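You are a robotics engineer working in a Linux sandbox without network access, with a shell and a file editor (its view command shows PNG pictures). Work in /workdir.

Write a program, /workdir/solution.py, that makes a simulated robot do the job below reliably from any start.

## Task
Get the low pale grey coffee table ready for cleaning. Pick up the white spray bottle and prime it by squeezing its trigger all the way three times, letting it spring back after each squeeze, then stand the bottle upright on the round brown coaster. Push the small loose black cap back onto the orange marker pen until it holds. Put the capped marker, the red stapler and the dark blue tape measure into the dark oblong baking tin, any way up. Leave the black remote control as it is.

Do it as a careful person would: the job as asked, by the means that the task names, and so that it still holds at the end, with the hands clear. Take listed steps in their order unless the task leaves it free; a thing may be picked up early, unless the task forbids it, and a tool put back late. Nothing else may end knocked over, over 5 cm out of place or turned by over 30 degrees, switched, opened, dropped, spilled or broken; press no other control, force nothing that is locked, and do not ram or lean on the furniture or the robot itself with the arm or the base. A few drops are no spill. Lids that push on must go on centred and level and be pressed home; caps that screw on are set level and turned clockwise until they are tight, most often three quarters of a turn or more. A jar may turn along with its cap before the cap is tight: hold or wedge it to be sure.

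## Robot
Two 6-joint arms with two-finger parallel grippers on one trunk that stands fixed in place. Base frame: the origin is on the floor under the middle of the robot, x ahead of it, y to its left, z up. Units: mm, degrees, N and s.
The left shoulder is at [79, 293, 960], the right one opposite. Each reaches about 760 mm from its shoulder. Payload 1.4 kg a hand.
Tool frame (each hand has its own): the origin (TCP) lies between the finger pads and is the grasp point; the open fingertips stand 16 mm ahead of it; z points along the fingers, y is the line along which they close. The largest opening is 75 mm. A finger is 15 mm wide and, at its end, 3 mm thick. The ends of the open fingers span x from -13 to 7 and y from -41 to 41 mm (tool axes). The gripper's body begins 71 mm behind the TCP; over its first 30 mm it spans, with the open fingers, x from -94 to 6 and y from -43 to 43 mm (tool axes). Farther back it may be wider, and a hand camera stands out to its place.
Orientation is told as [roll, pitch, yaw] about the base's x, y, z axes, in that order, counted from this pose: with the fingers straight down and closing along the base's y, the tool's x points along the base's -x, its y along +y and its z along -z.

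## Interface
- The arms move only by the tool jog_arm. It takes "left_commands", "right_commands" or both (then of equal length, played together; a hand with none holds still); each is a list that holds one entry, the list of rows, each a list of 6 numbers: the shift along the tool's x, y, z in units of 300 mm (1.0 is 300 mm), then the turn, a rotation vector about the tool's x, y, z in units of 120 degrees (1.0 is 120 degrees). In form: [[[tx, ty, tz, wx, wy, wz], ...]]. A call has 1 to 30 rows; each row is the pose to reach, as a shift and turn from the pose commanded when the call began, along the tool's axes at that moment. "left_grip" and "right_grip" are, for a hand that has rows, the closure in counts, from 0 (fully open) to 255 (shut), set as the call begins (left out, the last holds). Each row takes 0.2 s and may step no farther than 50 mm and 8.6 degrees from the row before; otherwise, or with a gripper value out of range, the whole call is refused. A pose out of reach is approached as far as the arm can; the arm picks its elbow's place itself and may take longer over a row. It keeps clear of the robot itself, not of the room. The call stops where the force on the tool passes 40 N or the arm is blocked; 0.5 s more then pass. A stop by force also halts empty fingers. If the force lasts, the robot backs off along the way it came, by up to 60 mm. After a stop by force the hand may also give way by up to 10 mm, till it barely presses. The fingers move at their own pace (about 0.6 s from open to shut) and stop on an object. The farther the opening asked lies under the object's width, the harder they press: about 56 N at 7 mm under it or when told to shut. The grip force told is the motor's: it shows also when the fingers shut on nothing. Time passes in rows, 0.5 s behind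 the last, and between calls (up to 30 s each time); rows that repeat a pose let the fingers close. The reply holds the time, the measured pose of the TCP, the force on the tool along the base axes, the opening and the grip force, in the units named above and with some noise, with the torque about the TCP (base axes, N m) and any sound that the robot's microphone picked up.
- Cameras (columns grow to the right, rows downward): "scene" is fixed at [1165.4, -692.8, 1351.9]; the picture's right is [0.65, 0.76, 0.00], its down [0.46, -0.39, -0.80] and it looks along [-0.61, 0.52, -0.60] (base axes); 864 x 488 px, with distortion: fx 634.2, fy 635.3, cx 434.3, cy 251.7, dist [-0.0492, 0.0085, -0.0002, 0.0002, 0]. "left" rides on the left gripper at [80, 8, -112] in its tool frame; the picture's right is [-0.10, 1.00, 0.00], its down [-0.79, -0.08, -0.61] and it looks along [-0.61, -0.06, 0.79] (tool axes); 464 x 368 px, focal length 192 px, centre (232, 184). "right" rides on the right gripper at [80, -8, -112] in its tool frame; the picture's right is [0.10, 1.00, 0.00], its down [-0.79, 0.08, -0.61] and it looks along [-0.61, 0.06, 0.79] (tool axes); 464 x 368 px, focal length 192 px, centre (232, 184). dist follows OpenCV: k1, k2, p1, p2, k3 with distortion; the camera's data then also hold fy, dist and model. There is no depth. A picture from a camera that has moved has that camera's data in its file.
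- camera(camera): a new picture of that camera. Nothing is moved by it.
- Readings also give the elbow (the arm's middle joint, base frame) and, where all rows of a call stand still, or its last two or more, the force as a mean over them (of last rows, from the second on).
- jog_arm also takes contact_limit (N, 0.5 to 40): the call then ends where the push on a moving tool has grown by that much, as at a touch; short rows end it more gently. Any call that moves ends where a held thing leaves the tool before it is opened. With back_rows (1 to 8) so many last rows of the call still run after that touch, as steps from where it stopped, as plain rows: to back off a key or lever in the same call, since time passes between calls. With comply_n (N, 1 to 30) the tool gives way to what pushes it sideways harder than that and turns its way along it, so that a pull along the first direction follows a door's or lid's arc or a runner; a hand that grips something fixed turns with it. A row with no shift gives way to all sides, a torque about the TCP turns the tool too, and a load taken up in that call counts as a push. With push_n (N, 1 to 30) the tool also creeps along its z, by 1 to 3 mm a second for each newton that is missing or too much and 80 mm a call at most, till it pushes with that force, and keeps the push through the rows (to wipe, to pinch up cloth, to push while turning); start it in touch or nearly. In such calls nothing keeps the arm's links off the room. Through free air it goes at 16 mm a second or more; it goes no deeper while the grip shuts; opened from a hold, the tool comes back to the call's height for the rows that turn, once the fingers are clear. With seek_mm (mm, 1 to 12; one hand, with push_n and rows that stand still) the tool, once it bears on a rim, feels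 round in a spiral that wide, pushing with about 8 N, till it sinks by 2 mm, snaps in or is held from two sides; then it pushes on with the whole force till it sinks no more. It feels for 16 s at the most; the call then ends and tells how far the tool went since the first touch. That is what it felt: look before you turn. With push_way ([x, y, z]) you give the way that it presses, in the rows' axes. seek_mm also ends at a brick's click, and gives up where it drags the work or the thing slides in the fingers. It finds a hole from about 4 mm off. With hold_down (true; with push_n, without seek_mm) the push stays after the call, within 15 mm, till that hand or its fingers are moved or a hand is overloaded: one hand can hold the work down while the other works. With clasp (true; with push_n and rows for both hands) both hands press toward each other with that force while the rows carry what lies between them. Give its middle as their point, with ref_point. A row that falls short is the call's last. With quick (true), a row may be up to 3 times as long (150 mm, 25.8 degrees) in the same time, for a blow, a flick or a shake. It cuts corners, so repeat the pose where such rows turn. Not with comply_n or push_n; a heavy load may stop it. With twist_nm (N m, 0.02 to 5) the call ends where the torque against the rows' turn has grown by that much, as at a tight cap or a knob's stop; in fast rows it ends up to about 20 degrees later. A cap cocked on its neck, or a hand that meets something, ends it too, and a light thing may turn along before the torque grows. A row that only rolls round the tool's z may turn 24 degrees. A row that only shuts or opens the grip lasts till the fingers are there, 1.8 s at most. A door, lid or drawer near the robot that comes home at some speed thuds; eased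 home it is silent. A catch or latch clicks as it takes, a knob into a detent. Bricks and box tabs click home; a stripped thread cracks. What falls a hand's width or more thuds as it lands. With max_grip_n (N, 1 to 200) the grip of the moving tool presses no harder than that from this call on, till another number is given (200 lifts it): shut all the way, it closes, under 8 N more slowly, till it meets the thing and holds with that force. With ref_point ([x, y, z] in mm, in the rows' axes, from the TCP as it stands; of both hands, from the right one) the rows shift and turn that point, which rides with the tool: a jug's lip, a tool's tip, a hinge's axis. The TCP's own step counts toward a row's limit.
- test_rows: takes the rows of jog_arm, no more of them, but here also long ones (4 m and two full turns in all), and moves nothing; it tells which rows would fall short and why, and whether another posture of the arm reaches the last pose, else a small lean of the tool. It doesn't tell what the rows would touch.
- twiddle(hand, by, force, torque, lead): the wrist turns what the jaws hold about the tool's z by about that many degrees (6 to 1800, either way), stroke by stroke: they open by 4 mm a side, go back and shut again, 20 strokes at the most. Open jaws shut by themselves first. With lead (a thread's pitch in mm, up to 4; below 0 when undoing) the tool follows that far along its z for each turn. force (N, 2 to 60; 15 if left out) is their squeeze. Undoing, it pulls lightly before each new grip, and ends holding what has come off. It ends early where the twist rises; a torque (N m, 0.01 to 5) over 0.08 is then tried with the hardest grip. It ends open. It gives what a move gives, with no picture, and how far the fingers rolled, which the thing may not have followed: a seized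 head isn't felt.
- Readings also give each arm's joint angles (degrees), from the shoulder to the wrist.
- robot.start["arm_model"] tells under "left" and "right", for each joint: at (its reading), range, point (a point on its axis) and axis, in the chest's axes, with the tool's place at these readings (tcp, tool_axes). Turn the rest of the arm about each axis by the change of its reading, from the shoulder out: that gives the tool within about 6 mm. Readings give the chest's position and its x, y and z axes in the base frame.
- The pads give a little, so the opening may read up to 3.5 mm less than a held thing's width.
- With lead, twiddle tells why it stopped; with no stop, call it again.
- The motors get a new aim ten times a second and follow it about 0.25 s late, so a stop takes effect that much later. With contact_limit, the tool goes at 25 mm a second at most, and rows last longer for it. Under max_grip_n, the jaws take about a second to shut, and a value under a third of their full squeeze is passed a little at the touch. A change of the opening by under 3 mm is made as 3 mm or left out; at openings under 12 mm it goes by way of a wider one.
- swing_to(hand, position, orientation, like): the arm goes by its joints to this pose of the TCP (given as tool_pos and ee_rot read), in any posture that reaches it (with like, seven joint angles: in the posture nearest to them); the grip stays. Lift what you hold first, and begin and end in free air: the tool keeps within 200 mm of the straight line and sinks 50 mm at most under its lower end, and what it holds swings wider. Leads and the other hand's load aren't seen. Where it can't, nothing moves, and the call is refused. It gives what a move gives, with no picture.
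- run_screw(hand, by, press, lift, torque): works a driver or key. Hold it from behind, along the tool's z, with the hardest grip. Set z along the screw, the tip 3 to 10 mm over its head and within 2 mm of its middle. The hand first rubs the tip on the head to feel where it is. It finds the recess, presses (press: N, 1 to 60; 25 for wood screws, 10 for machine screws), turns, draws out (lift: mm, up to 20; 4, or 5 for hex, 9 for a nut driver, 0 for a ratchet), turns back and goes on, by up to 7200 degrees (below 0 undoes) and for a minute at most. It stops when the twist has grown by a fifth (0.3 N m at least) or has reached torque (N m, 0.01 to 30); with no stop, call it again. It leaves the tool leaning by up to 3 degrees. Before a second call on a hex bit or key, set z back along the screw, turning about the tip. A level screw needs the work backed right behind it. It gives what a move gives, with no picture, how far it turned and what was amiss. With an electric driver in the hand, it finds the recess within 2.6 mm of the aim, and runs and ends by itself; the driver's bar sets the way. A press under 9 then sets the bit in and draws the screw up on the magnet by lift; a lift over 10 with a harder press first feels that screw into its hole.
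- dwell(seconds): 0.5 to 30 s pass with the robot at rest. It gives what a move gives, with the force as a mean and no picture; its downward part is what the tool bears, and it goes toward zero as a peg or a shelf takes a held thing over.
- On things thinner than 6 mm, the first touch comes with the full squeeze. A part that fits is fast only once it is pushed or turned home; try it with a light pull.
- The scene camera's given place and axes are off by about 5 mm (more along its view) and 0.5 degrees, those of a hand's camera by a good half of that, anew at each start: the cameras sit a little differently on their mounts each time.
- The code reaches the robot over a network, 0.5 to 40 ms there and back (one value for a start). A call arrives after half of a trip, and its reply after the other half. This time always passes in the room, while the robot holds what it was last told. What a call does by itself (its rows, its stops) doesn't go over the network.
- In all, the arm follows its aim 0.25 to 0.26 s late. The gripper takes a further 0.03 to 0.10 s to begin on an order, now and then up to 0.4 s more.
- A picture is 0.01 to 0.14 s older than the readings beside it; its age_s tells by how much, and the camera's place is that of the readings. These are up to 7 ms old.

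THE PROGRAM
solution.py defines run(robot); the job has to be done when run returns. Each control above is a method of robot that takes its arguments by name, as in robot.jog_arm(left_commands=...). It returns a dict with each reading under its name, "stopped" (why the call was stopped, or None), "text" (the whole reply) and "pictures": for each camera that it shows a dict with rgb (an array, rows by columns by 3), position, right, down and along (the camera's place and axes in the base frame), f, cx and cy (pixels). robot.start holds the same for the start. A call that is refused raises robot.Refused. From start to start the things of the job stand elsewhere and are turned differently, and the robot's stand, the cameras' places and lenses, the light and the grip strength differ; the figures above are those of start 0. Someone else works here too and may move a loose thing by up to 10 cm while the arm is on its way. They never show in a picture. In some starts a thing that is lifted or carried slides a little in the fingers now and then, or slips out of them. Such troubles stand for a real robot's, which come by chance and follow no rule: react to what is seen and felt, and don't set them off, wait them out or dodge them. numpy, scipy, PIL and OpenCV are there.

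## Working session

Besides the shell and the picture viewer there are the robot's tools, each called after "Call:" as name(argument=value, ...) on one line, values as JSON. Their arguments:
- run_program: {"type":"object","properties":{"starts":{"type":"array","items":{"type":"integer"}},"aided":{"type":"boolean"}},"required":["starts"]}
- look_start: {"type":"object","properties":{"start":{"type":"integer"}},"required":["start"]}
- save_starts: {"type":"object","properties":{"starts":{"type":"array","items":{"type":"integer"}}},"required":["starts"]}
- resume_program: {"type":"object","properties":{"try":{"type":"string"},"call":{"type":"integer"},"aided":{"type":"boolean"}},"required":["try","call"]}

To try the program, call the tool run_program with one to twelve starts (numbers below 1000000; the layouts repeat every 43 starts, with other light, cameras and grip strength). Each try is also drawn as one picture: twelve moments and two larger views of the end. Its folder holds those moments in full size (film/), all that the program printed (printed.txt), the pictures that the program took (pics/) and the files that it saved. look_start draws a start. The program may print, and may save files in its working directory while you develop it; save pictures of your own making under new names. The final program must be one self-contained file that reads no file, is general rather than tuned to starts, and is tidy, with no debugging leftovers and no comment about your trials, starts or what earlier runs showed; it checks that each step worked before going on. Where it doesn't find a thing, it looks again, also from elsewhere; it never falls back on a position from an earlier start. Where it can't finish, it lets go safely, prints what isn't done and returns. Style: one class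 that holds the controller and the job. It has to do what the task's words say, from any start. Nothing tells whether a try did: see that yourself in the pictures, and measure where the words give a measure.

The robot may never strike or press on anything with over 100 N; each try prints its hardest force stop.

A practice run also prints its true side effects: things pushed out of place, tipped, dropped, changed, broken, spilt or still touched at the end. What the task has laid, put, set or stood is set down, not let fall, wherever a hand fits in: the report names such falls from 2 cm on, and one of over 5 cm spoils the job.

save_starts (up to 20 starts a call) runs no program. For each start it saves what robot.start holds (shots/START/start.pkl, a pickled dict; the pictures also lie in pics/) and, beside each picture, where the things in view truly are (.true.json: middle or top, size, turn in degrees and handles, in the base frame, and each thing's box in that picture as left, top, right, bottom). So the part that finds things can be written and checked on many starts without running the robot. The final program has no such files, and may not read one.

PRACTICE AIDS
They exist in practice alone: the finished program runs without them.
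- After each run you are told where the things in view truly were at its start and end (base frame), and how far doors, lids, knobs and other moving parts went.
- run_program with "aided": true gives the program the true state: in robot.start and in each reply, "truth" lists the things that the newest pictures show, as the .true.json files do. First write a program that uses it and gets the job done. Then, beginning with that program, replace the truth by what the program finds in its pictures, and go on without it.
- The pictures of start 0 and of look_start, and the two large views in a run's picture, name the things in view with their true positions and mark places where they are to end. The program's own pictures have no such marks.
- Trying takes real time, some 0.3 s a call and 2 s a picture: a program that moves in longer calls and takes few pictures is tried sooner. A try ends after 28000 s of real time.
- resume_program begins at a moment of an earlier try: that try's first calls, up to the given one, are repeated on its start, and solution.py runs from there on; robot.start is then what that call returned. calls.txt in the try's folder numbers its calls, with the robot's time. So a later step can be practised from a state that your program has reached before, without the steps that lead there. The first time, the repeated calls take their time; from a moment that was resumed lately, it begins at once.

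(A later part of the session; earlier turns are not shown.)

Call:
run_program(starts=[9,11,12,15,17,18], aided=true)

```text
start 9: the program ran to its end; ended at 372 s after 475 calls; force stops 0; side effects: marker is still touched; marker/cap is still touched; picture: runs/029_start9/film.png
truly, at the start (base frame, mm): spray bottle middle [629.0, 199.0, 587.0], turned -30.0 degrees; spray bottle trigger middle [597.0, 218.0, 677.0], turned to -0.0 degrees (shut 0.0, open 20.0); coaster middle [655.0, 0.0, 455.0], turned -89.0 degrees; marker pen middle [438.0, -1.0, 459.0], turned 107.0 degrees; loaf tin middle [415.0, 161.0, 487.0], turned -11.0 degrees; stapler middle [307.0, -213.0, 468.0], turned -9.0 degrees; tape measure middle [368.0, 317.0, 485.0], turned 91.0 degrees; coffee table middle [506.0, 300.0, 225.0], turned 0.0 degrees; marker cap middle [321.0, 50.0, 467.0], turned 0.0 degrees; stapler arm middle [308.0, -213.0, 493.0], turned to -0.0 degrees (shut 0.0, open 9.0)
truly, at the end (base frame, mm): spray bottle middle [629.0, 199.0, 587.0], turned -30.0 degrees; coaster middle [655.0, 0.0, 455.0], turned -89.0 degrees; marker pen middle [289.0, -205.0, 588.0], turned 72.0 degrees; loaf tin middle [415.0, 161.0, 487.0], turned -11.0 degrees; stapler middle [307.0, -213.0, 468.0], turned -9.0 degrees; marker cap middle [325.0, -133.0, 631.0], turned 134.0 degrees; stapler arm middle [308.0, -213.0, 493.0], turned to -0.0 degrees (shut 0.0, open 9.0); remote control middle [696.0, -150.0, 461.0], turned 60.0 degrees
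truly, parts that move: spray bottle trigger turns from 0 (shut) to 20 (open) degrees: -0 at the start, -0 to -0 on the way, -0 at the end; stapler arm turns from 0 (shut) to 9 (open) degrees: -0 at the start, -0 to -0 on the way, -0 at the end

start 11: the program ran to its end; ended at 473 s after 551 calls; force stops 0; side effects: marker is still touched; marker/cap is still touched; picture: runs/029_start11/film.png
truly, at the start (base frame, mm): spray bottle middle [572.0, 9.0, 587.0], turned 64.0 degrees; spray bottle trigger middle [556.0, -24.0, 677.0], turned to -0.0 degrees (shut 0.0, open 20.0); coaster middle [600.0, -134.0, 455.0], turned -1.0 degrees; marker pen middle [348.0, -151.0, 459.0], turned 108.0 degrees; loaf tin middle [301.0, 12.0, 487.0], turned 169.0 degrees; stapler middle [313.0, -308.0, 468.0], turned -5.0 degrees; tape measure middle [397.0, 210.0, 485.0], turned 90.0 degrees; stapler arm middle [314.0, -308.0, 493.0], turned to -0.0 degrees (shut 0.0, open 9.0); coffee table middle [416.0, 150.0, 225.0], turned 0.0 degrees; remote control middle [606.0, -300.0, 461.0], turned 60.0 degrees; marker cap middle [231.0, -100.0, 467.0], turned 0.0 degrees
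truly, at the end (base frame, mm): spray bottle middle [572.0, 9.0, 587.0], turned 64.0 degrees; spray bottle trigger middle [556.0, -24.0, 677.0], turned to -0.0 degrees (shut 0.0, open 20.0); coaster middle [600.0, -134.0, 455.0], turned -1.0 degrees; marker pen middle [300.0, -115.0, 641.0], turned 7.0 degrees; loaf tin middle [301.0, 12.0, 487.0], turned 169.0 degrees; stapler middle [313.0, -308.0, 468.0], turned -5.0 degrees; tape measure middle [397.0, 210.0, 485.0], turned 90.0 degrees; marker cap middle [309.0, -185.0, 643.0], turned -172.0 degrees; stapler arm middle [314.0, -308.0, 493.0], turned to -0.0 degrees (shut 0.0, open 9.0); coffee table middle [416.0, 150.0, 225.0], turned 0.0 degrees; remote control middle [606.0, -300.0, 461.0], turned 60.0 degrees
truly, parts that move: spray bottle trigger turns from 0 (shut) to 20 (open) degrees: -0 at the start, -0 to -0 on the way, -0 at the end; stapler arm turns from 0 (shut) to 9 (open) degrees: -0 at the start, -0 to -0 on the way, -0 at the end

start 12: the program ran to its end; ended at 326 s after 397 calls; force stops 0; side effects: marker is still touched; marker/cap is still touched; picture: runs/029_start12/film.png
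truly, at the start (base frame, mm): spray bottle middle [603.0, 213.0, 587.0], turned 34.0 degrees; spray bottle trigger middle [572.0, 192.0, 677.0], turned to -0.0 degrees (shut 0.0, open 20.0); coaster middle [667.0, 97.0, 455.0], turned 105.0 degrees; marker pen middle [531.0, -55.0, 459.0], turned 153.0 degrees; loaf tin middle [313.0, 37.0, 487.0], turned -18.0 degrees; stapler middle [567.0, -218.0, 468.0], turned -116.0 degrees; tape measure middle [386.0, 245.0, 485.0], turned 45.0 degrees; marker cap middle [412.0, -101.0, 467.0], turned 45.0 degrees; stapler arm middle [566.0, -219.0, 493.0], turned to -0.0 degrees (shut 0.0, open 9.0)
truly, at the end (base frame, mm): spray bottle middle [603.0, 213.0, 587.0], turned 34.0 degrees; spray bottle trigger middle [572.0, 192.0, 677.0], turned to -0.0 degrees (shut 0.0, open 20.0); coaster middle [667.0, 97.0, 455.0], turned 105.0 degrees; marker pen middle [325.0, -20.0, 699.0], turned 165.0 degrees; loaf tin middle [313.0, 37.0, 487.0], turned -18.0 degrees; stapler middle [567.0, -218.0, 468.0], turned -116.0 degrees; tape measure middle [386.0, 245.0, 485.0], turned 45.0 degrees; marker cap middle [346.0, 69.0, 703.0], turned 167.0 degrees; coffee table middle [366.0, 206.0, 225.0], turned 45.0 degrees; stapler arm middle [566.0, -219.0, 493.0], turned to -0.0 degrees (shut 0.0, open 9.0)
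truly, parts that move: spray bottle trigger turns from 0 (shut) to 20 (open) degrees: -0 at the start, -0 to -0 on the way, -0 at the end; stapler arm turns from 0 (shut) to 9 (open) degrees: -0 at the start, -0 to -0 on the way, -0 at the end

start 15: the program ran to its end; ended at 348 s after 441 calls; force stops 0; side effects: marker is still touched; marker/cap is still touched; picture: runs/029_start15/film.png
truly, at the start (base frame, mm): spray bottle middle [586.0, 78.0, 587.0], turned 141.0 degrees; spray bottle trigger middle [614.0, 55.0, 677.0], turned to -0.0 degrees (shut 0.0, open 20.0); coaster middle [550.0, -85.0, 455.0], turned 57.0 degrees; marker pen middle [397.0, -101.0, 459.0], turned 107.0 degrees; loaf tin middle [355.0, 138.0, 487.0], turned 153.0 degrees; stapler middle [371.0, -247.0, 468.0], turned 56.0 degrees; tape measure middle [354.0, 313.0, 485.0], turned 179.0 degrees; stapler arm middle [372.0, -246.0, 493.0], turned to -0.0 degrees (shut 0.0, open 9.0); marker cap middle [280.0, -50.0, 467.0], turned 0.0 degrees; coffee table middle [465.0, 200.0, 225.0], turned 0.0 degrees
truly, at the end (base frame, mm): spray bottle middle [586.0, 78.0, 587.0], turned 141.0 degrees; spray bottle trigger middle [614.0, 55.0, 677.0], turned to -0.0 degrees (shut 0.0, open 20.0); coaster middle [550.0, -85.0, 455.0], turned 57.0 degrees; marker pen middle [516.0, -242.0, 580.0], turned 45.0 degrees; loaf tin middle [355.0, 138.0, 487.0], turned 153.0 degrees; stapler middle [371.0, -247.0, 468.0], turned 56.0 degrees; tape measure middle [354.0, 313.0, 485.0], turned 179.0 degrees; marker cap middle [471.0, -166.0, 612.0], turned -44.0 degrees; remote control middle [655.0, -250.0, 461.0], turned 60.0 degrees; stapler arm middle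 [372.0, -246.0, 493.0], turned to -0.0 degrees (shut 0.0, open 9.0); coffee table middle [465.0, 200.0, 225.0], turned 0.0 degrees
truly, parts that move: spray bottle trigger turns from 0 (shut) to 20 (open) degrees: -0 at the start, -0 to -0 on the way, -0 at the end; stapler arm turns from 0 (shut) to 9 (open) degrees: -0 at the start, -0 to -0 on the way, -0 at the end

start 17: the program ran to its end; ended at 138 s after 140 calls; force stops 0; side effects: loaf tin was pushed out of place; marker is still touched; picture: runs/029_start17/film.png
truly, at the start (base frame, mm): spray bottle middle [653.0, 64.0, 587.0], turned -174.0 degrees; spray bottle trigger middle [690.0, 68.0, 677.0], turned to -0.0 degrees (shut 0.0, open 20.0); coaster middle [729.0, -156.0, 455.0], turned -101.0 degrees; marker pen middle [538.0, -151.0, 459.0], turned 107.0 degrees; loaf tin middle [429.0, 8.0, 487.0], turned -180.0 degrees; stapler middle [562.0, -287.0, 468.0], turned -176.0 degrees; tape measure middle [377.0, 124.0, 485.0], turned 164.0 degrees; marker cap middle [421.0, -100.0, 467.0], turned 0.0 degrees; stapler arm middle [561.0, -287.0, 493.0], turned to -0.0 degrees (shut 0.0, open 9.0); coffee table middle [606.0, 150.0, 225.0], turned 0.0 degrees
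truly, at the end (base frame, mm): spray bottle middle [653.0, 64.0, 587.0], turned -174.0 degrees; spray bottle trigger middle [690.0, 68.0, 677.0], turned to -0.0 degrees (shut 0.0, open 20.0); coaster middle [729.0, -156.0, 455.0], turned -101.0 degrees; marker pen middle [549.0, -230.0, 549.0], turned 108.0 degrees; loaf tin middle [456.0, -46.0, 487.0], turned -173.0 degrees; stapler middle [562.0, -287.0, 468.0], turned -176.0 degrees; tape measure middle [377.0, 124.0, 485.0], turned 164.0 degrees; stapler arm middle [561.0, -287.0, 493.0], turned to -0.0 degrees (shut 0.0, open 9.0); marker cap middle [422.0, -109.0, 468.0], turned 4.0 degrees; remote control middle [796.0, -300.0, 461.0], turned 60.0 degrees; coffee table middle [606.0, 150.0, 225.0], turned 0.0 degrees
truly, parts that move: spray bottle trigger turns from 0 (shut) to 20 (open) degrees: -0 at the start, -0 to -0 on the way, -0 at the end; stapler arm turns from 0 (shut) to 9 (open) degrees: -0 at the start, -0 to -0 on the way, -0 at the end

start 18: the program ran to its end; ended at 432 s after 458 calls; force stops 0; side effects: marker is still touched; marker/cap is still touched; picture: runs/029_start18/film.png
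truly, at the start (base frame, mm): spray bottle middle [631.0, 178.0, 587.0], turned 25.0 degrees; spray bottle trigger middle [597.0, 163.0, 677.0], turned to -0.0 degrees (shut 0.0, open 20.0); coaster middle [653.0, -64.0, 455.0], turned 9.0 degrees; marker pen middle [487.0, -46.0, 459.0], turned 107.0 degrees; loaf tin middle [469.0, 231.0, 487.0], turned 92.0 degrees; stapler middle [335.0, -158.0, 468.0], turned -3.0 degrees; tape measure middle [350.0, 311.0, 485.0], turned -41.0 degrees; stapler arm middle [336.0, -158.0, 493.0], turned to -0.0 degrees (shut 0.0, open 9.0); marker cap middle [370.0, 5.0, 467.0], turned 0.0 degrees; coffee table middle [555.0, 255.0, 225.0], turned 0.0 degrees
truly, at the end (base frame, mm): spray bottle middle [631.0, 178.0, 587.0], turned 25.0 degrees; spray bottle trigger middle [597.0, 163.0, 677.0], turned to -0.0 degrees (shut 0.0, open 20.0); coaster middle [653.0, -64.0, 455.0], turned 9.0 degrees; marker pen middle [359.0, 17.0, 617.0], turned 152.0 degrees; loaf tin middle [469.0, 231.0, 487.0], turned 92.0 degrees; stapler middle [335.0, -158.0, 468.0], turned -3.0 degrees; tape measure middle [350.0, 311.0, 485.0], turned -41.0 degrees; marker cap middle [370.0, 97.0, 632.0], turned 178.0 degrees; stapler arm middle [336.0, -158.0, 493.0], turned to -0.0 degrees (shut 0.0, open 9.0); coffee table middle [555.0, 255.0, 225.0], turned 0.0 degrees
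truly, parts that move: spray bottle trigger turns from 0 (shut) to 20 (open) degrees: -0 at the start, -0 to -0 on the way, -0 at the end; stapler arm turns from 0 (shut) to 9 (open) degrees: -0 at the start, -0 to -0 on the way, -0 at the end
```

```bash
cd /workdir; grep -E "RESULT|TROUBLE" runs/029_*/log.txt | cut -c1-220; cat x9.py
```

```text
runs/029_start11/log.txt: 148.9 RESULT A in 0 [(2.9, 3.4)]
runs/029_start11/log.txt: 193.1 RESULT B in 6 [(2.9, 3.8), (2.9, 4.1), (0.7, 3.8), (1.0, 3.5), (1.6, 3.5), (1.5, 3.6), (2.4, 3.3)]
runs/029_start11/log.txt: 242.7 RESULT C in 8 [(1.6, 12.2), (2.7, 11.9), (2.9, 11.3), (3.4, 11.2), (3.1, 11.4), (2.3, 11.2), (4.3, 11.3), (3.9, 10.7), (0.9, 1.4)]
runs/029_start11/log.txt: 260.8 RESULT D out 0 [(2.4, 18.4)]
runs/029_start11/log.txt: 278.5 RESULT A out 0 [(2.4, 16.8)]
runs/029_start11/log.txt: 298.8 RESULT B out 0 [(1.6, 17.5)]
runs/029_start11/log.txt: 328.3 RESULT C in 3 [(3.3, 10.0), (4.0, 9.8), (3.9, 9.6), (4.6, 0.1)]
runs/029_start11/log.txt: 354.3 RESULT D in 1 [(0.6, 12.2), (3.5, 1.3)]
runs/029_start11/log.txt: 406.6 RESULT A out 8 [(2.6, 10.3), (0.9, 10.4), (1.2, 10.2), (1.0, 11.0), (1.5, 11.3), (1.3, 11.0), (1.1, 11.3), (2.4, 10.2), (1.0, 10.3)]
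runs/029_start11/log.txt: 429.3 RESULT B out 0 [(3.2, 18.7)]
runs/029_start11/log.txt: 452.0 RESULT C out 0 [(2.2, 15.2)]
runs/029_start11/log.txt: 469.9 RESULT D out 0 [(0.9, 17.9)]
runs/029_start12/log.txt: 115.9 RESULT A in 0 [(1.4, -1.4)]
runs/029_start12/log.txt: 133.3 RESULT B in 0 [(1.3, -1.6)]
runs/029_start12/log.txt: 159.0 RESULT C in 2 [(2.8, 7.8), (3.4, 7.8), (0.6, -1.3)]
runs/029_start12/log.txt: 178.9 RESULT D in 1 [(1.7, 7.6), (1.0, -1.2)]
runs/029_start12/log.txt: 193.4 RESULT A in 0 [(0.7, -1.2)]
runs/029_start12/log.txt: 207.2 RESULT B in 0 [(0.4, -0.7)]
runs/029_start12/log.txt: 220.5 RESULT C in 0 [(0.3, -0.4)]
runs/029_start12/log.txt: 234.6 RESULT D in 0 [(0.6, -0.6)]
runs/029_start12/log.txt: 268.6 RESULT A in 4 [(3.9, 7.4), (2.9, 7.1), (3.1, 7.5), (4.0, 7.9), (0.9, -1.2)]
runs/029_start12/log.txt: 289.7 RESULT B in 1 [(1.7, 8.1), (1.5, -1.0)]
runs/029_start12/log.txt: 304.4 RESULT C in 0 [(0.4, -1.4)]
runs/029_start12/log.txt: 322.3 RESULT D in 1 [(2.1, 8.2), (1.4, -1.0)]
runs/029_start15/log.txt: 103.2 TROUBLE RuntimeError("the pen doesn't show in front of the cap")
runs/029_start15/log.txt: 132.3 RESULT B in 1 [(1.1, 6.8), (2.4, -2.5)]
runs/029_start15/log.txt: 164.8 RESULT C out 2 [(1.6, 14.0), (3.2, 13.1), (13.1, -15.1)]
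runs/029_start15/log.txt: 187.4 RESULT D in 0 [(1.8, -1.2)]
runs/029_start15/log.txt: 207.6 RESULT A in 1 [(0.6, 6.9), (3.9, -2.2)]
runs/029_start15/log.txt: 227.8 RESULT B in 1 [(2.2, 6.9), (3.0, -2.4)]
runs/029_start15/log.txt: 259.1 RESULT C in 3 [(5.9, 12.7), (0.7, 5.7), (1.0, 5.2), (2.4, -3.8)]
runs/029_start15/log.txt: 277.7 RESULT D in 1 [(3.0, 7.7), (1.9, -2.1)]
runs/029_start15/log.txt: 291.0 RESULT A in 0 [(1.9, -0.7)]
runs/029_start15/log.txt: 307.8 RESULT B in 0 [(1.2, 0.3)]
runs/029_start15/log.txt: 326.3 RESULT C in 1 [(2.6, 14.5), (1.5, -2.4)]
runs/029_start15/log.txt: 344.8 RESULT D in 1 [(1.5, 7.7), (1.6, -1.5)]
runs/029_start17/log.txt:  75.7 TROUBLE the arm met something [('setup', 2334), ('fetch_pen_and_cap', 1893), ('fetch', 1723), ('take', 1615), ('grasp', 1598), ('glide', 1160)]
runs/029_start17/log.txt: 107.3 TROUBLE the cap can't be found [('setup', 2334), ('fetch_pen_and_cap', 1884), ('locate', 1449), ('find', 1443)]
runs/029_start17/log.txt: 138.4 TROUBLE the cap can't be found [('setup', 2334), ('fetch_pen_and_cap', 1884), ('locate', 1449), ('find', 1443)]
runs/029_start18/log.txt: 144.4 RESULT A in 7 [(3.1, 9.0), (2.6, 8.4), (1.6, 8.8), (3.8, 9.1), (2.9, 8.5), (3.5, 9.3), (4.1, 8.6), (1.4, -0.4)]
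runs/029_start18/log.txt: 161.7 RESULT B in 0 [(2.9, 0.3)]
runs/029_start18/log.txt: 178.2 RESULT C out 0 [(0.8, 15.9)]
runs/029_start18/log.txt: 199.1 RESULT D in 1 [(2.0, 8.6), (1.9, -0.3)]
runs/029_start18/log.txt: 249.2 RESULT A in 6 [(1.1, 6.8), (1.0, 6.2), (1.2, 6.7), (0.8, 6.6), (1.4, 7.0), (3.1, 7.0), (1.5, -2.4)]
runs/029_start18/log.txt: 270.9 RESULT B in 1 [(1.2, 7.6), (1.6, -2.3)]
runs/029_start18/log.txt: 294.2 RESULT C in 2 [(1.2, 14.0), (1.5, 13.5), (3.1, -2.3)]
runs/029_start18/log.txt: 315.3 RESULT D in 1 [(1.6, 9.6), (1.5, -0.5)]
runs/029_start18/log.txt: 369.9 RESULT A out 8 [(3.3, 14.2), (4.5, 13.4), (8.5, 9.7), (7.6, 8.3), (7.8, 7.9), (6.5, 6.0), (6.5, 7.0), (5.8, 6.3), (6.7, 6.0)]
runs/029_start18/log.txt: 389.8 RESULT B in 1 [(2.0, 8.8), (1.7, -0.9)]
runs/029_start18/log.txt: 413.5 RESULT C in 2 [(1.9, 7.7), (1.2, 7.3), (2.3, -1.8)]
runs/029_start18/log.txt: 428.4 RESULT D out 0 [(2.7, 15.1)]
runs/029_start9/log.txt: 112.1 RESULT A in 0 [(3.1, 1.0)]
runs/029_start9/log.txt: 128.3 RESULT B in 0 [(0.7, 1.1)]
runs/029_start9/log.txt: 164.9 RESULT C in 3 [(2.5, 8.0), (4.3, 8.3), (2.8, 8.3), (2.0, -0.1)]
runs/029_start9/log.txt: 189.2 RESULT D in 2 [(5.0, 9.3), (5.1, 9.3), (2.9, 0.1)]
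runs/029_start9/log.txt: 204.6 RESULT A in 0 [(2.4, 0.1)]
runs/029_start9/log.txt: 235.7 RESULT B in 2 [(0.9, 7.8), (4.4, 8.0), (2.7, -1.0)]
runs/029_start9/log.txt: 249.6 RESULT C in 0 [(1.7, 0.7)]
runs/029_start9/log.txt: 275.9 RESULT D in 2 [(3.6, 10.3), (4.6, 9.0), (1.9, 0.2)]
runs/029_start9/log.txt: 293.0 RESULT A in 0 [(0.9, 0.6)]
runs/029_start9/log.txt: 310.2 RESULT B in 0 [(1.2, 0.3)]
runs/029_start9/log.txt: 346.8 RESULT C in 3 [(1.1, 8.3), (1.4, 8.0), (2.9, 7.5), (1.1, -1.6)]
runs/029_start9/log.txt: 368.6 RESULT D in 0 [(0.7, 0.2)]


def presser2(self, hand, other):
    home = self.home(); tool = self.in_line(0, self.tool(other)); rest = self.aim(hand); sag = self.arms[other].sag
    gives = {arm: np.array([yielding(self.links(arm), home[:3, 3], sign * way) for way in home[:3, :3].T])
             for arm, sign in ((hand, 1), (other, -1))}
    def bear(forces, tilts=None):
        forces = np.array(forces, float); tilts = np.zeros_like(forces) if tilts is None else tilts
        pivot = home @ shift(z=9)
        tools = np.array([pivot @ from_twist(np.r_[t, 0, 0, 0]) @ inverse(pivot) @ tool for t in tilts])
        rests = {hand: rest, other: self.readings_for(other, tools) + sag}
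        return self.send({arm: tool_at(arm, rests[arm] + forces @ gives[arm]) for arm in rests})
    return bear

def feel(self, bear, var):
    stopped = bear(np.outer(np.linspace(0, FIRST_PUSH if var == 'A' else 1.5, 4), Z)); H = []
    for stroke in range(9):
        aside, away = self.seating(); H.append((round(aside, 1), round(away, 1)))
        if stopped or aside > 10 or not ENTERED < away < 15 or stroke == 8: break
        if var == 'A':
            sweep = (1 + stroke / 5) * np.sin(np.linspace(0, 2 * np.pi, 19))
            stopped = bear([*np.outer(sweep, turn(Z, 67.5 * stroke)[:3, 0]) + 0.3 * Z, 2 * Z, FIRST_PUSH * Z])
        else:
            tilt, amp = {'B': (8, 2), 'C': (8, 1.2), 'D': (4, 2)}[var]
            d = turn(Z, 137 * stroke)[:3, 0]; t = np.arange(1, 21)
            side = np.interp(t, [0, 4, 6, 12, 16, 19], [0, -1, -1, 1, 1, 0]) * amp
            lean = np.interp(t, [0, 5, 12, 17], [0, 1, 1, 0]) * tilt
            push = np.interp(t, [0, 2, 12, 17], [1, 0, 0.3, 2.5])
            stopped = bear(np.outer(side, d) + np.outer(push, Z), np.outer(lean, np.cross(Z, d)))
    LOG('RESULT', var, 'in' if not stopped and aside < 9 and away <= ENTERED else 'out', len(H) - 1, H)

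def run(robot):
    j = Job(robot); j.attempt(j.survey)
    def setup():
        global HANDS
        HANDS = j.fetch_pen_and_cap(); j.face_off(*HANDS)
    if not j.attempt(setup, 3): return
    fails = 0
    for k in range(12):
        hand, other = HANDS
        try:
            j.line_up(hand, other)
            sag = j.arms[other].sag; S = []
            for short in (19, 13, 6):
                j.line(other, j.in_line(short, j.tool(other)), 3); j.arms[other].sag = sag; S.append(np.round(j.seating(), 1).tolist())
            LOG('slide', S)
            bear = presser2(j, hand, other)
            feel(j, bear, 'ABCD'[k % 4])
            bear(np.outer([1, 0], Z))
            j.line(other, j.in_line(36, j.tool(other)), 5)
        except Exception as e:
            LOG('TROUBLE', repr(e)); fails += 1
            if fails > 2 or not j.attempt(lambda: (j.withdraw(), setup()), 2): break
```

```bash
cd /workdir; cat src/i_cap*
```

```text
    # The pen: one hand holds its butt, the other the cap, and they meet in the air.

    def fetch_pen_and_cap(self):
        """Gets the two into different hands; returns the pen's hand and the cap's."""
        def by(name, wanted):
            def purpose(hand, grip, _):
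                """The cap must not hide the nib from its hand's camera. The pen's
                nib had best point to the camera's side, and stand well out."""
                sideways, _, forward, place = grip.pose[2]
                if hand != wanted:
                    return np.inf
                if name == "cap":
                    hiding = abs(0.58 * sideways - 0.81 * forward)
                    deep = np.linalg.norm(grip.pose[:2, 3]) < 5.5
                    return 0.6 * ramp(hiding, 0.5, 0.85) if deep and hiding < 0.88 else np.inf
                if sideways > 0:
                    out = 45 * forward - place
                    return 1.5 * ramp(out, 35, 8) if out > 8 and place < -5 and forward > -0.55 else np.inf
                return 1.5 if place < -32 and forward > -0.1 else np.inf

            return purpose

        def cost(name, hand):
            holder = self.things[name].holder
            if holder:
                return min(by(name, hand)(holder, self.hold(holder), 0), 25)
            return min(self.best_take(name, by(name, hand))[0], 15 if name == "cap" else 10)

        self.locate("pen", "cap")
        hand = min(SIDE, key=lambda hand: (
            cost("pen", hand) + cost("cap", OTHER[hand]) + 3 * self.arms[hand].pen_tries))
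        self.arms[hand].pen_tries += 1
        purposes = {"pen": by("pen", hand), "cap": by("cap", OTHER[hand])}
        for name, purpose in purposes.items():
            if not self.serves(name, purpose):
                self.ready(name, purpose)
        for name, purpose in purposes.items():
            self.fetch(name, purpose)
        if not self.serves("pen", purposes["pen"]):
            raise RuntimeError("the pen sits badly in the fingers")
        return hand, OTHER[hand]

    def blindness(self, postures, obstacles):
        """How badly (0 to 1) the scene camera would show the cap's mouth at given joint
        readings: it should look across the view of the cap's hand, with nothing in line."""
        hand, eye = self.things["cap"].holder, self.eye("scene")[:3, 3]
        tool = self.links(hand, postures[hand])[6]
        mouth = tool @ self.things["cap"].pose @ shift(z=-15.5)
        ray = solid(None, *(eye + way * (mouth[:3, 3] - eye) + np.r_[np.eye(3), [-np.ones(3)]] / 9
                            for way in (0.5, 1.4)))
        arms = [part for hand, joints in postures.items()
                for part in arm_shape(self.links(hand, joints), 14)]
        across = np.linalg.norm(np.cross(unit(np.cross(mouth[:3, 2], mouth[:3, 3] - eye)), tool[:3, 1]))
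        return max(ramp(gap([ray], arms + obstacles, 6), 6, 0), ramp(across, 0.7, 0.2))

    def plan_mating(self, hand, other):
        """The joint readings of both arms with the cap home, where they can press it hard."""
        frames = np.tile(np.eye(4), (9000, 1, 1))
        frames[:, :3, :3] = Rotation.random(len(frames), self.random).as_matrix()
        frames[:, :3, 3] = self.random.uniform([270, -200, 580], [540, 200, 820], (len(frames), 3))
        spins, obstacles = turn(Z, range(0, 360, 15)), self.obstacles(*SIDE)

        def postures(hand, middle, sign):
            """For each frame at the cap's mouth: a cost; joints there, drawn back, and their give."""
            where, tools = np.repeat(frames, len(spins), axis=0), spins @ self.hold(hand).pose
            joints, drawn = (self.readings_for(hand, (frames[:, None] @ shift(z=z) @ tools).reshape(-1, 4, 4))
                             for z in (middle, middle + 60 * (sign < 0)))
            give = yielding(link_poses(hand, joints), where[:, :3, 3], sign * where[:, :3, 2])
            costs = (sum(strain(hand, near) for near in (joints, drawn, joints + MOST_PUSH * give))
                     + self.distrust(hand, joints)
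                     + 0.3 * RAD * (give**2 * STIFFNESS).sum(axis=1) + (joints[:, 4] / 70) ** 4)
            costs = np.where(np.isfinite(costs), costs, np.inf).reshape(len(frames), -1)
            picks = costs.argmin(axis=1) + len(spins) * np.arange(len(frames))
            return costs.min(axis=1), np.stack([joints, drawn, give], axis=1)[picks]

        def judge(*sides):
            sides = dict(zip((hand, other), sides))
            if any(self.room(hand, joints, 14, obstacles, self.load(hand)) < 30
                   for hand, side in sides.items() for joints in side[:2]):
                return np.inf
            cost = 1.5 * self.blindness({hand: (side[0] + side[1]) / 2 for hand, side in sides.items()},
                                        obstacles)
            for force in range(0, MOST_PUSH + 1, 2):
                if self.leeway({hand: side[0] + force * side[2] for hand, side in sides.items()}) < 8:
                    return np.inf if force < 18 else cost + (MOST_PUSH + 2 - force) / 3
            return cost

        pen_costs, pen_sides = postures(hand, -MOUTH, 1)
        cap_costs, cap_sides = postures(other, 15.5, -1)
        costs = pen_costs + cap_costs + self.outlying(frames[:, :2, 3]) / 40 + frames[:, 2, 3] / 300
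        cost, pen_side, cap_side = cheapest(zip(costs, pen_sides, cap_sides), judge, 1500, 80)
        LOG('mating plan', round(cost,2), pen_side is not None and (self.blindness({hand: pen_side[0], other: (cap_side[0]+cap_side[1])/2}, obstacles), pen_side[0], cap_side[0]))  #DEV
        if cost == np.inf:
            LOG('NOPATH', self.hold(hand).pose[2].round(2), self.hold(other).pose[2].round(2), np.isfinite(costs).sum())  #DEV
            self.empty_hands()
            raise RuntimeError("no place to cap the pen")
        return pen_side[0], cap_side[0]

    def home(self):
        """Where the cap's mouth is to go, as the cap's hand last saw the pen."""
        return self.pose("pen") @ self.tip @ shift(z=MOUTH)

    def seating(self):
        """How far the cap's mouth is to the side of its home on the pen, and short of it."""
        x, y, z = carry(inverse(self.home()) @ self.pose("cap"), -15.5 * Z)
        return np.hypot(x, y), z

    def in_line(self, short, tool):
        """The pose nearest to a given one at which the cap's tool holds it in line with the pen."""
        home, held = self.home(), self.things["cap"].pose
        spin = heading((inverse(home) @ tool @ held)[:2, 0])
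        return home @ shift(z=15.5 + short) @ turn(Z, spin) @ inverse(held)

    def sight_tip(self, camera):
        """Looks along the cap at the pen's tip, trusting little else on where that is sideways."""
        view = self.picture(camera)
        seen = "pen" in self.study(view)
        _, eye, clear = self.sight(view, "pen")
        fit = fit_shape(view, PEN_TIP, inverse(eye) @ self.pose("pen"),
                        np.diag([3, 3, 0, 4, 4, 1.5]) ** 2, clear, "pen")
        LOG('tip', fit and (round(fit.quality,2), round(fit.shown,2), round(fit.surprise,1), fit.twist.round(1)))  #DEV
        self.tip = from_twist(fit.twist) if is_sound(fit) else np.eye(4)
        SHOW(self, view)  #DEV
        return seen or is_sound(fit)

    def face_off(self, hand, other):
        """Brings pen and cap to where they are to meet, still well apart."""
        pen_joints, cap_joints = self.plan_mating(hand, other)
        self.tip = np.eye(4)
        self.make_way(other, pen_joints, 130)
        self.move(hand, pen_joints)
        self.check_load(hand)
        self.move(other, self.in_line(60, self.links(other, cap_joints)[6]))
        self.check_load(other)

    def line_up(self, hand, other):
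        """Brings the cap's mouth just in front of the nib."""
        misses = 0
        for short in (36, 26, 25, 24, 24, 24, 24):
            self.loosen("pen")
            self.loosen("cap")
            for camera in ("scene", hand):
                self.look(camera)
            seen = self.sight_tip(other)
            aside, away = self.seating()
            LOG('line up', seen, round(aside,1), round(away,1))  #DEV
            misses += not seen
            if misses > 2:
                raise self.mishap(other, "the pen doesn't show in front of the cap")
            if seen and aside < 1.6 and away < 28:
                break
            self.line(other, self.in_line(short if seen else 40, self.tool(other)), 5)

    def presser(self, hand, other):
        """A function that presses cap and pen together with some forces (pen's axes) in turn.

        It commands the joints as far beyond home as they give under each force.
        """
        home = self.home()
        rests = {hand: self.aim(hand),
                 other: self.readings_for(other, self.in_line(0, self.tool(other))) + self.arms[other].sag}
        gives = {arm: np.array([yielding(self.links(arm), home[:3, 3], sign * way) for way in home[:3, :3].T])
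                 for arm, sign in ((hand, 1), (other, -1))}
        return lambda forces: self.send({arm: tool_at(arm, rests[arm] + forces @ gives[arm]) for arm in rests})

    def feel_in(self, bear):
        """Rubs the cap's rim to and fro on the pen's nose till it slips over; returns whether it did."""
        stopped = bear(np.outer(np.linspace(0, FIRST_PUSH, 4), Z))
        for stroke in range(8):
            aside, away = self.seating()
            LOG('seat', stroke, np.round(self.seating(),1))  #DEV
            if stopped or aside > 10 or not ENTERED < away < 15:
                break
            sweep = (1 + stroke / 5) * np.sin(np.linspace(0, 2 * np.pi, 19))
            stopped = bear([*np.outer(sweep, turn(Z, 67.5 * stroke)[:3, 0]) + 0.3 * Z, 2 * Z, FIRST_PUSH * Z])
        aside, away = self.seating()
        return not stopped and aside < 7 and away <= ENTERED

    def press_home(self, hand, other):
        """Slides the cap over the nib and presses ever harder, till it snaps on.

        Returns whether it did so and then stands a light pull.
        """
        for short in (19, 13, 6):
            self.line(other, self.in_line(short, self.tool(other)), 3)
            LOG('slide', np.round(self.seating(),1))  #DEV
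        bear, push, self.heard = self.presser(hand, other), FIRST_PUSH, ""
        entered = self.feel_in(bear)
        while entered and push < MOST_PUSH and "snap" not in self.heard and self.seating()[0] < 9:
            try:
                if bear(np.outer([push + 1, push + 2, push + 3], Z)):
                    return "snap" in self.heard
            except RuntimeError as trouble:
                self.troubles.append(str(trouble))
                break
            push += 3
            LOG('push', push, np.round(self.seating(),1))  #DEV
        bear(np.outer(np.linspace(push, 0, push // 2 + 2), Z))
        if "snap" not in self.heard:
            return False
        slack = self.seating()[1]
        bear(np.outer([-1, -2, -3, -3], Z))
        LOG('pull', round(slack,1), np.round(self.seating(),1))  #DEV
        holds = self.seating()[1] < slack + 8
        bear(np.outer([-2, -1, 0], Z))
        return holds

    def cap_pen(self):
        if "marker" in self.things:
            return
        hand, other = self.fetch_pen_and_cap()
        self.face_off(hand, other)
        CHECK(self, 'faced')  #DEV
        for miss in (0, 4, -4, 0):
            self.line_up(hand, other)
            # Pictures tell least along the view of the cap's hand, so new tries aim off that way.
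            self.tip = self.tip @ shift(*miss * np.cross(Z, (inverse(self.home()) @ self.tool(other))[:3, 1]))
            if self.press_home(hand, other):
                break
            self.line(other, self.in_line(36, self.tool(other)), 5)
        else:
            mishap = self.mishap(other, "the cap doesn't hold")
            if self.arms[other].rest:
                # Pictures don't show which end of a fallen cap is open.
                self.things["cap"].pose = self.things["cap"].pose @ turn(X, 180)
            elif self.troubles.count(str(mishap)) % 2:
                self.empty_hands()
            raise mishap
        self.register("marker", self.things["pen"].pose, np.zeros((6, 6)), hand)
        del self.things["pen"], self.things["cap"]
        self.arms[hand].held, self.arms[other].held = "marker", None
        self.set_grip(other, 36)
        self.glide(other, self.tool(other) @ shift(z=-50), 10)
        self.loosen("marker")
        self.look(other)
```

```bash
cd /workdir; cut -c1-260 runs/029_start17/log.txt | head -120; ls runs/029_start17
```

```text
   2.9 glide left 0.9 0.2
   8.7 glide right 2.0 0.4
  11.3 seek scene bottle 0.94 (array([666.,  59., 452.]), -175)
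  11.3 match scene bottle (0.94, 0.82, 0.4)
  11.3 seek scene stapler 0.94 (array([ 569., -292.,  452.]), -176)
  11.3 match scene stapler (0.9, 1.0, 0.2)
  11.3 seek scene pen 1.01 (array([ 547., -154.,  459.]), 15)
  11.3 match scene pen (0.94, 1.0, 0.1)
  11.3 seek scene coaster 1.01 (array([ 737., -160.,  452.]), -3)
  11.3 match scene coaster (0.98, 1.0, 0.1)
  11.3 seek scene tin 0.51 (array([477.,   2., 452.]), 176)
  13.4 match left fingers (1.0, 1.0, 1.0)
  13.4 match left coaster None
  13.4 match left bottle None
  13.4 match left stapler None
  13.4 match left pen None
  13.4 seek left tin 0.49 (array([416.,  47., 452.]), 0)
  15.2 match left fingers (1.0, 1.0, 0.1)
  15.2 match left coaster None
  15.2 match left bottle None
  15.2 match left stapler None
  15.2 match left pen None
  15.2 seek left tin 0.41 (array([ 760., -200.,  452.]), 148)
  17.0 match left fingers (0.9, 1.0, 0.1)
  17.0 match left coaster (0.32, 1.0, 8.7)
  17.0 match left bottle None
  17.0 match left stapler None
  17.0 match left pen None
  17.0 seek left tin 0.79 (array([425.,  -2., 452.]), -1)
  17.0 match left tin None
  19.4 match left fingers (0.43, 1.0, 0.0)
  19.4 match left tin (0.89, 0.76, 0.5)
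  19.4 match left coaster None
  19.4 match left bottle (0.96, 0.28, 3.0)
  19.4 match left stapler (0.76, 0.86, 2.2)
  19.4 match left pen (1.0, 1.0, 0.5)
  19.4 match left coaster None
  19.4 match left bottle (0.62, 0.28, 1.1)
  25.1 match right fingers (1.0, 1.0, 0.5)
  25.1 match right tin (0.94, 1.0, 5.1)
  25.1 match right coaster (1.0, 0.52, 2.6)
  25.1 match right bottle (0.7, 0.95, 0.5)
  25.1 match right stapler (0.73, 1.0, 2.4)
  25.1 match right pen (0.88, 0.63, 0.2)
  26.9 match right fingers (0.92, 1.0, 0.1)
  26.9 match right tin (0.97, 0.99, 2.1)
  26.9 match right coaster (1.0, 1.0, 2.6)
  26.9 match right bottle (0.62, 0.59, 0.1)
  26.9 match right stapler (0.76, 1.0, 0.3)
  26.9 match right pen (0.93, 1.0, 0.2)
  26.9 match right bottle (0.67, 0.58, 0.0)
  28.8 match right fingers (0.87, 1.0, 0.0)
  28.8 match right tin (0.98, 0.96, 3.9)
  28.8 match right coaster (1.0, 0.67, 5.5)
  28.8 match right bottle None
  28.8 match right stapler (0.85, 1.0, 2.3)
  28.8 match right pen (0.97, 1.0, 0.3)
  28.8 match right bottle None
  31.2 match right fingers (0.71, 1.0, 0.0)
  31.2 match right tin (1.0, 0.7, 1.5)
  31.2 match right coaster (1.0, 1.0, 2.2)
  31.2 match right bottle None
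  31.2 match right stapler (0.86, 1.0, 0.1)
  31.2 match right pen (0.98, 1.0, 0.2)
  31.2 match right bottle None
  31.2 sightings {'bottle': 3, 'stapler': 6, 'pen': 6, 'coaster': 5, 'tin': 5}
  11.3 match scene tin (0.64, 1.0, 1.5)
  11.3 match scene coaster (0.98, 1.0, 0.0)
  11.3 match scene bottle (0.97, 0.82, 0.0)
  11.3 match scene stapler (0.87, 1.0, 0.0)
  11.3 match scene pen (0.97, 1.0, 0.1)
  13.4 match left fingers (1.0, 1.0, 0.0)
  13.4 match left tin (0.44, 0.98, 11.0)
  13.4 match left coaster (1.0, 1.0, 0.3)
  13.4 match left bottle None
  13.4 match left stapler (0.77, 0.92, 0.1)
  13.4 match left pen (1.0, 0.97, 0.1)
  13.4 match left tin (0.78, 1.0, 0.7)
  13.4 match left bottle None
  15.2 match left fingers (1.0, 1.0, 0.0)
  15.2 match left tin (0.81, 0.97, 2.7)
  15.2 match left coaster (1.0, 1.0, 0.6)
  15.2 match left bottle None
  15.2 match left stapler (0.85, 1.0, 0.1)
  15.2 match left pen (1.0, 1.0, 0.2)
  15.2 match left bottle None
  17.0 match left fingers (0.9, 1.0, 0.1)
  17.0 match left tin (0.94, 1.0, 0.8)
  17.0 match left coaster (1.0, 0.26, 0.6)
  17.0 match left bottle (0.44, 0.28, 1.1)
  17.0 match left stapler (0.79, 1.0, 0.2)
  17.0 match left pen (1.0, 1.0, 0.4)
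  17.0 match left coaster (1.0, 0.26, 0.3)
  17.0 match left bottle (0.45, 0.28, 1.1)
  19.4 match left fingers (0.43, 1.0, 0.0)
  19.4 match left tin (0.89, 0.77, 0.4)
  19.4 match left coaster None
  19.4 match left bottle (0.62, 0.28, 2.5)
  19.4 match left stapler (0.74, 0.86, 0.3)
  19.4 match left pen (1.0, 1.0, 0.8)
  19.4 match left coaster None
  19.4 match left bottle (0.62, 0.28, 1.4)
  25.1 match right fingers (1.0, 1.0, 0.0)
  25.1 match right tin (0.98, 0.94, 1.3)
  25.1 match right coaster (1.0, 0.54, 2.6)
  25.1 match right bottle (0.72, 0.94, 0.2)
  25.1 match right stapler (0.69, 1.0, 1.6)
  25.1 match right pen (0.88, 0.63, 0.3)
  26.9 match right fingers (0.92, 1.0, 0.0)
  26.9 match right tin (0.92, 0.97, 2.8)
  26.9 match right coaster (0.98, 1.0, 5.8)
  26.9 match right bottle (0.57, 0.64, 0.7)
  26.9 match right stapler (0.76, 1.0, 0.3)
  26.9 match right pen (0.93, 1.0, 0.5)
  26.9 match right bottle (0.59, 0.61, 0.4)
  28.8 match right fingers (0.87, 1.0, 0.0)
  28.8 match right tin (0.97, 0.97, 2.9)
  28.8 match right coaster (1.0, 0.65, 10.8)
  28.8 match right bottle None
  28.8 match right stapler (0.86, 1.0, 1.6)
calls.txt
drive.txt
film
film.png
log.txt
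ov
pics
printed.txt
shots.pkl
solution.py
votes.pkl
```

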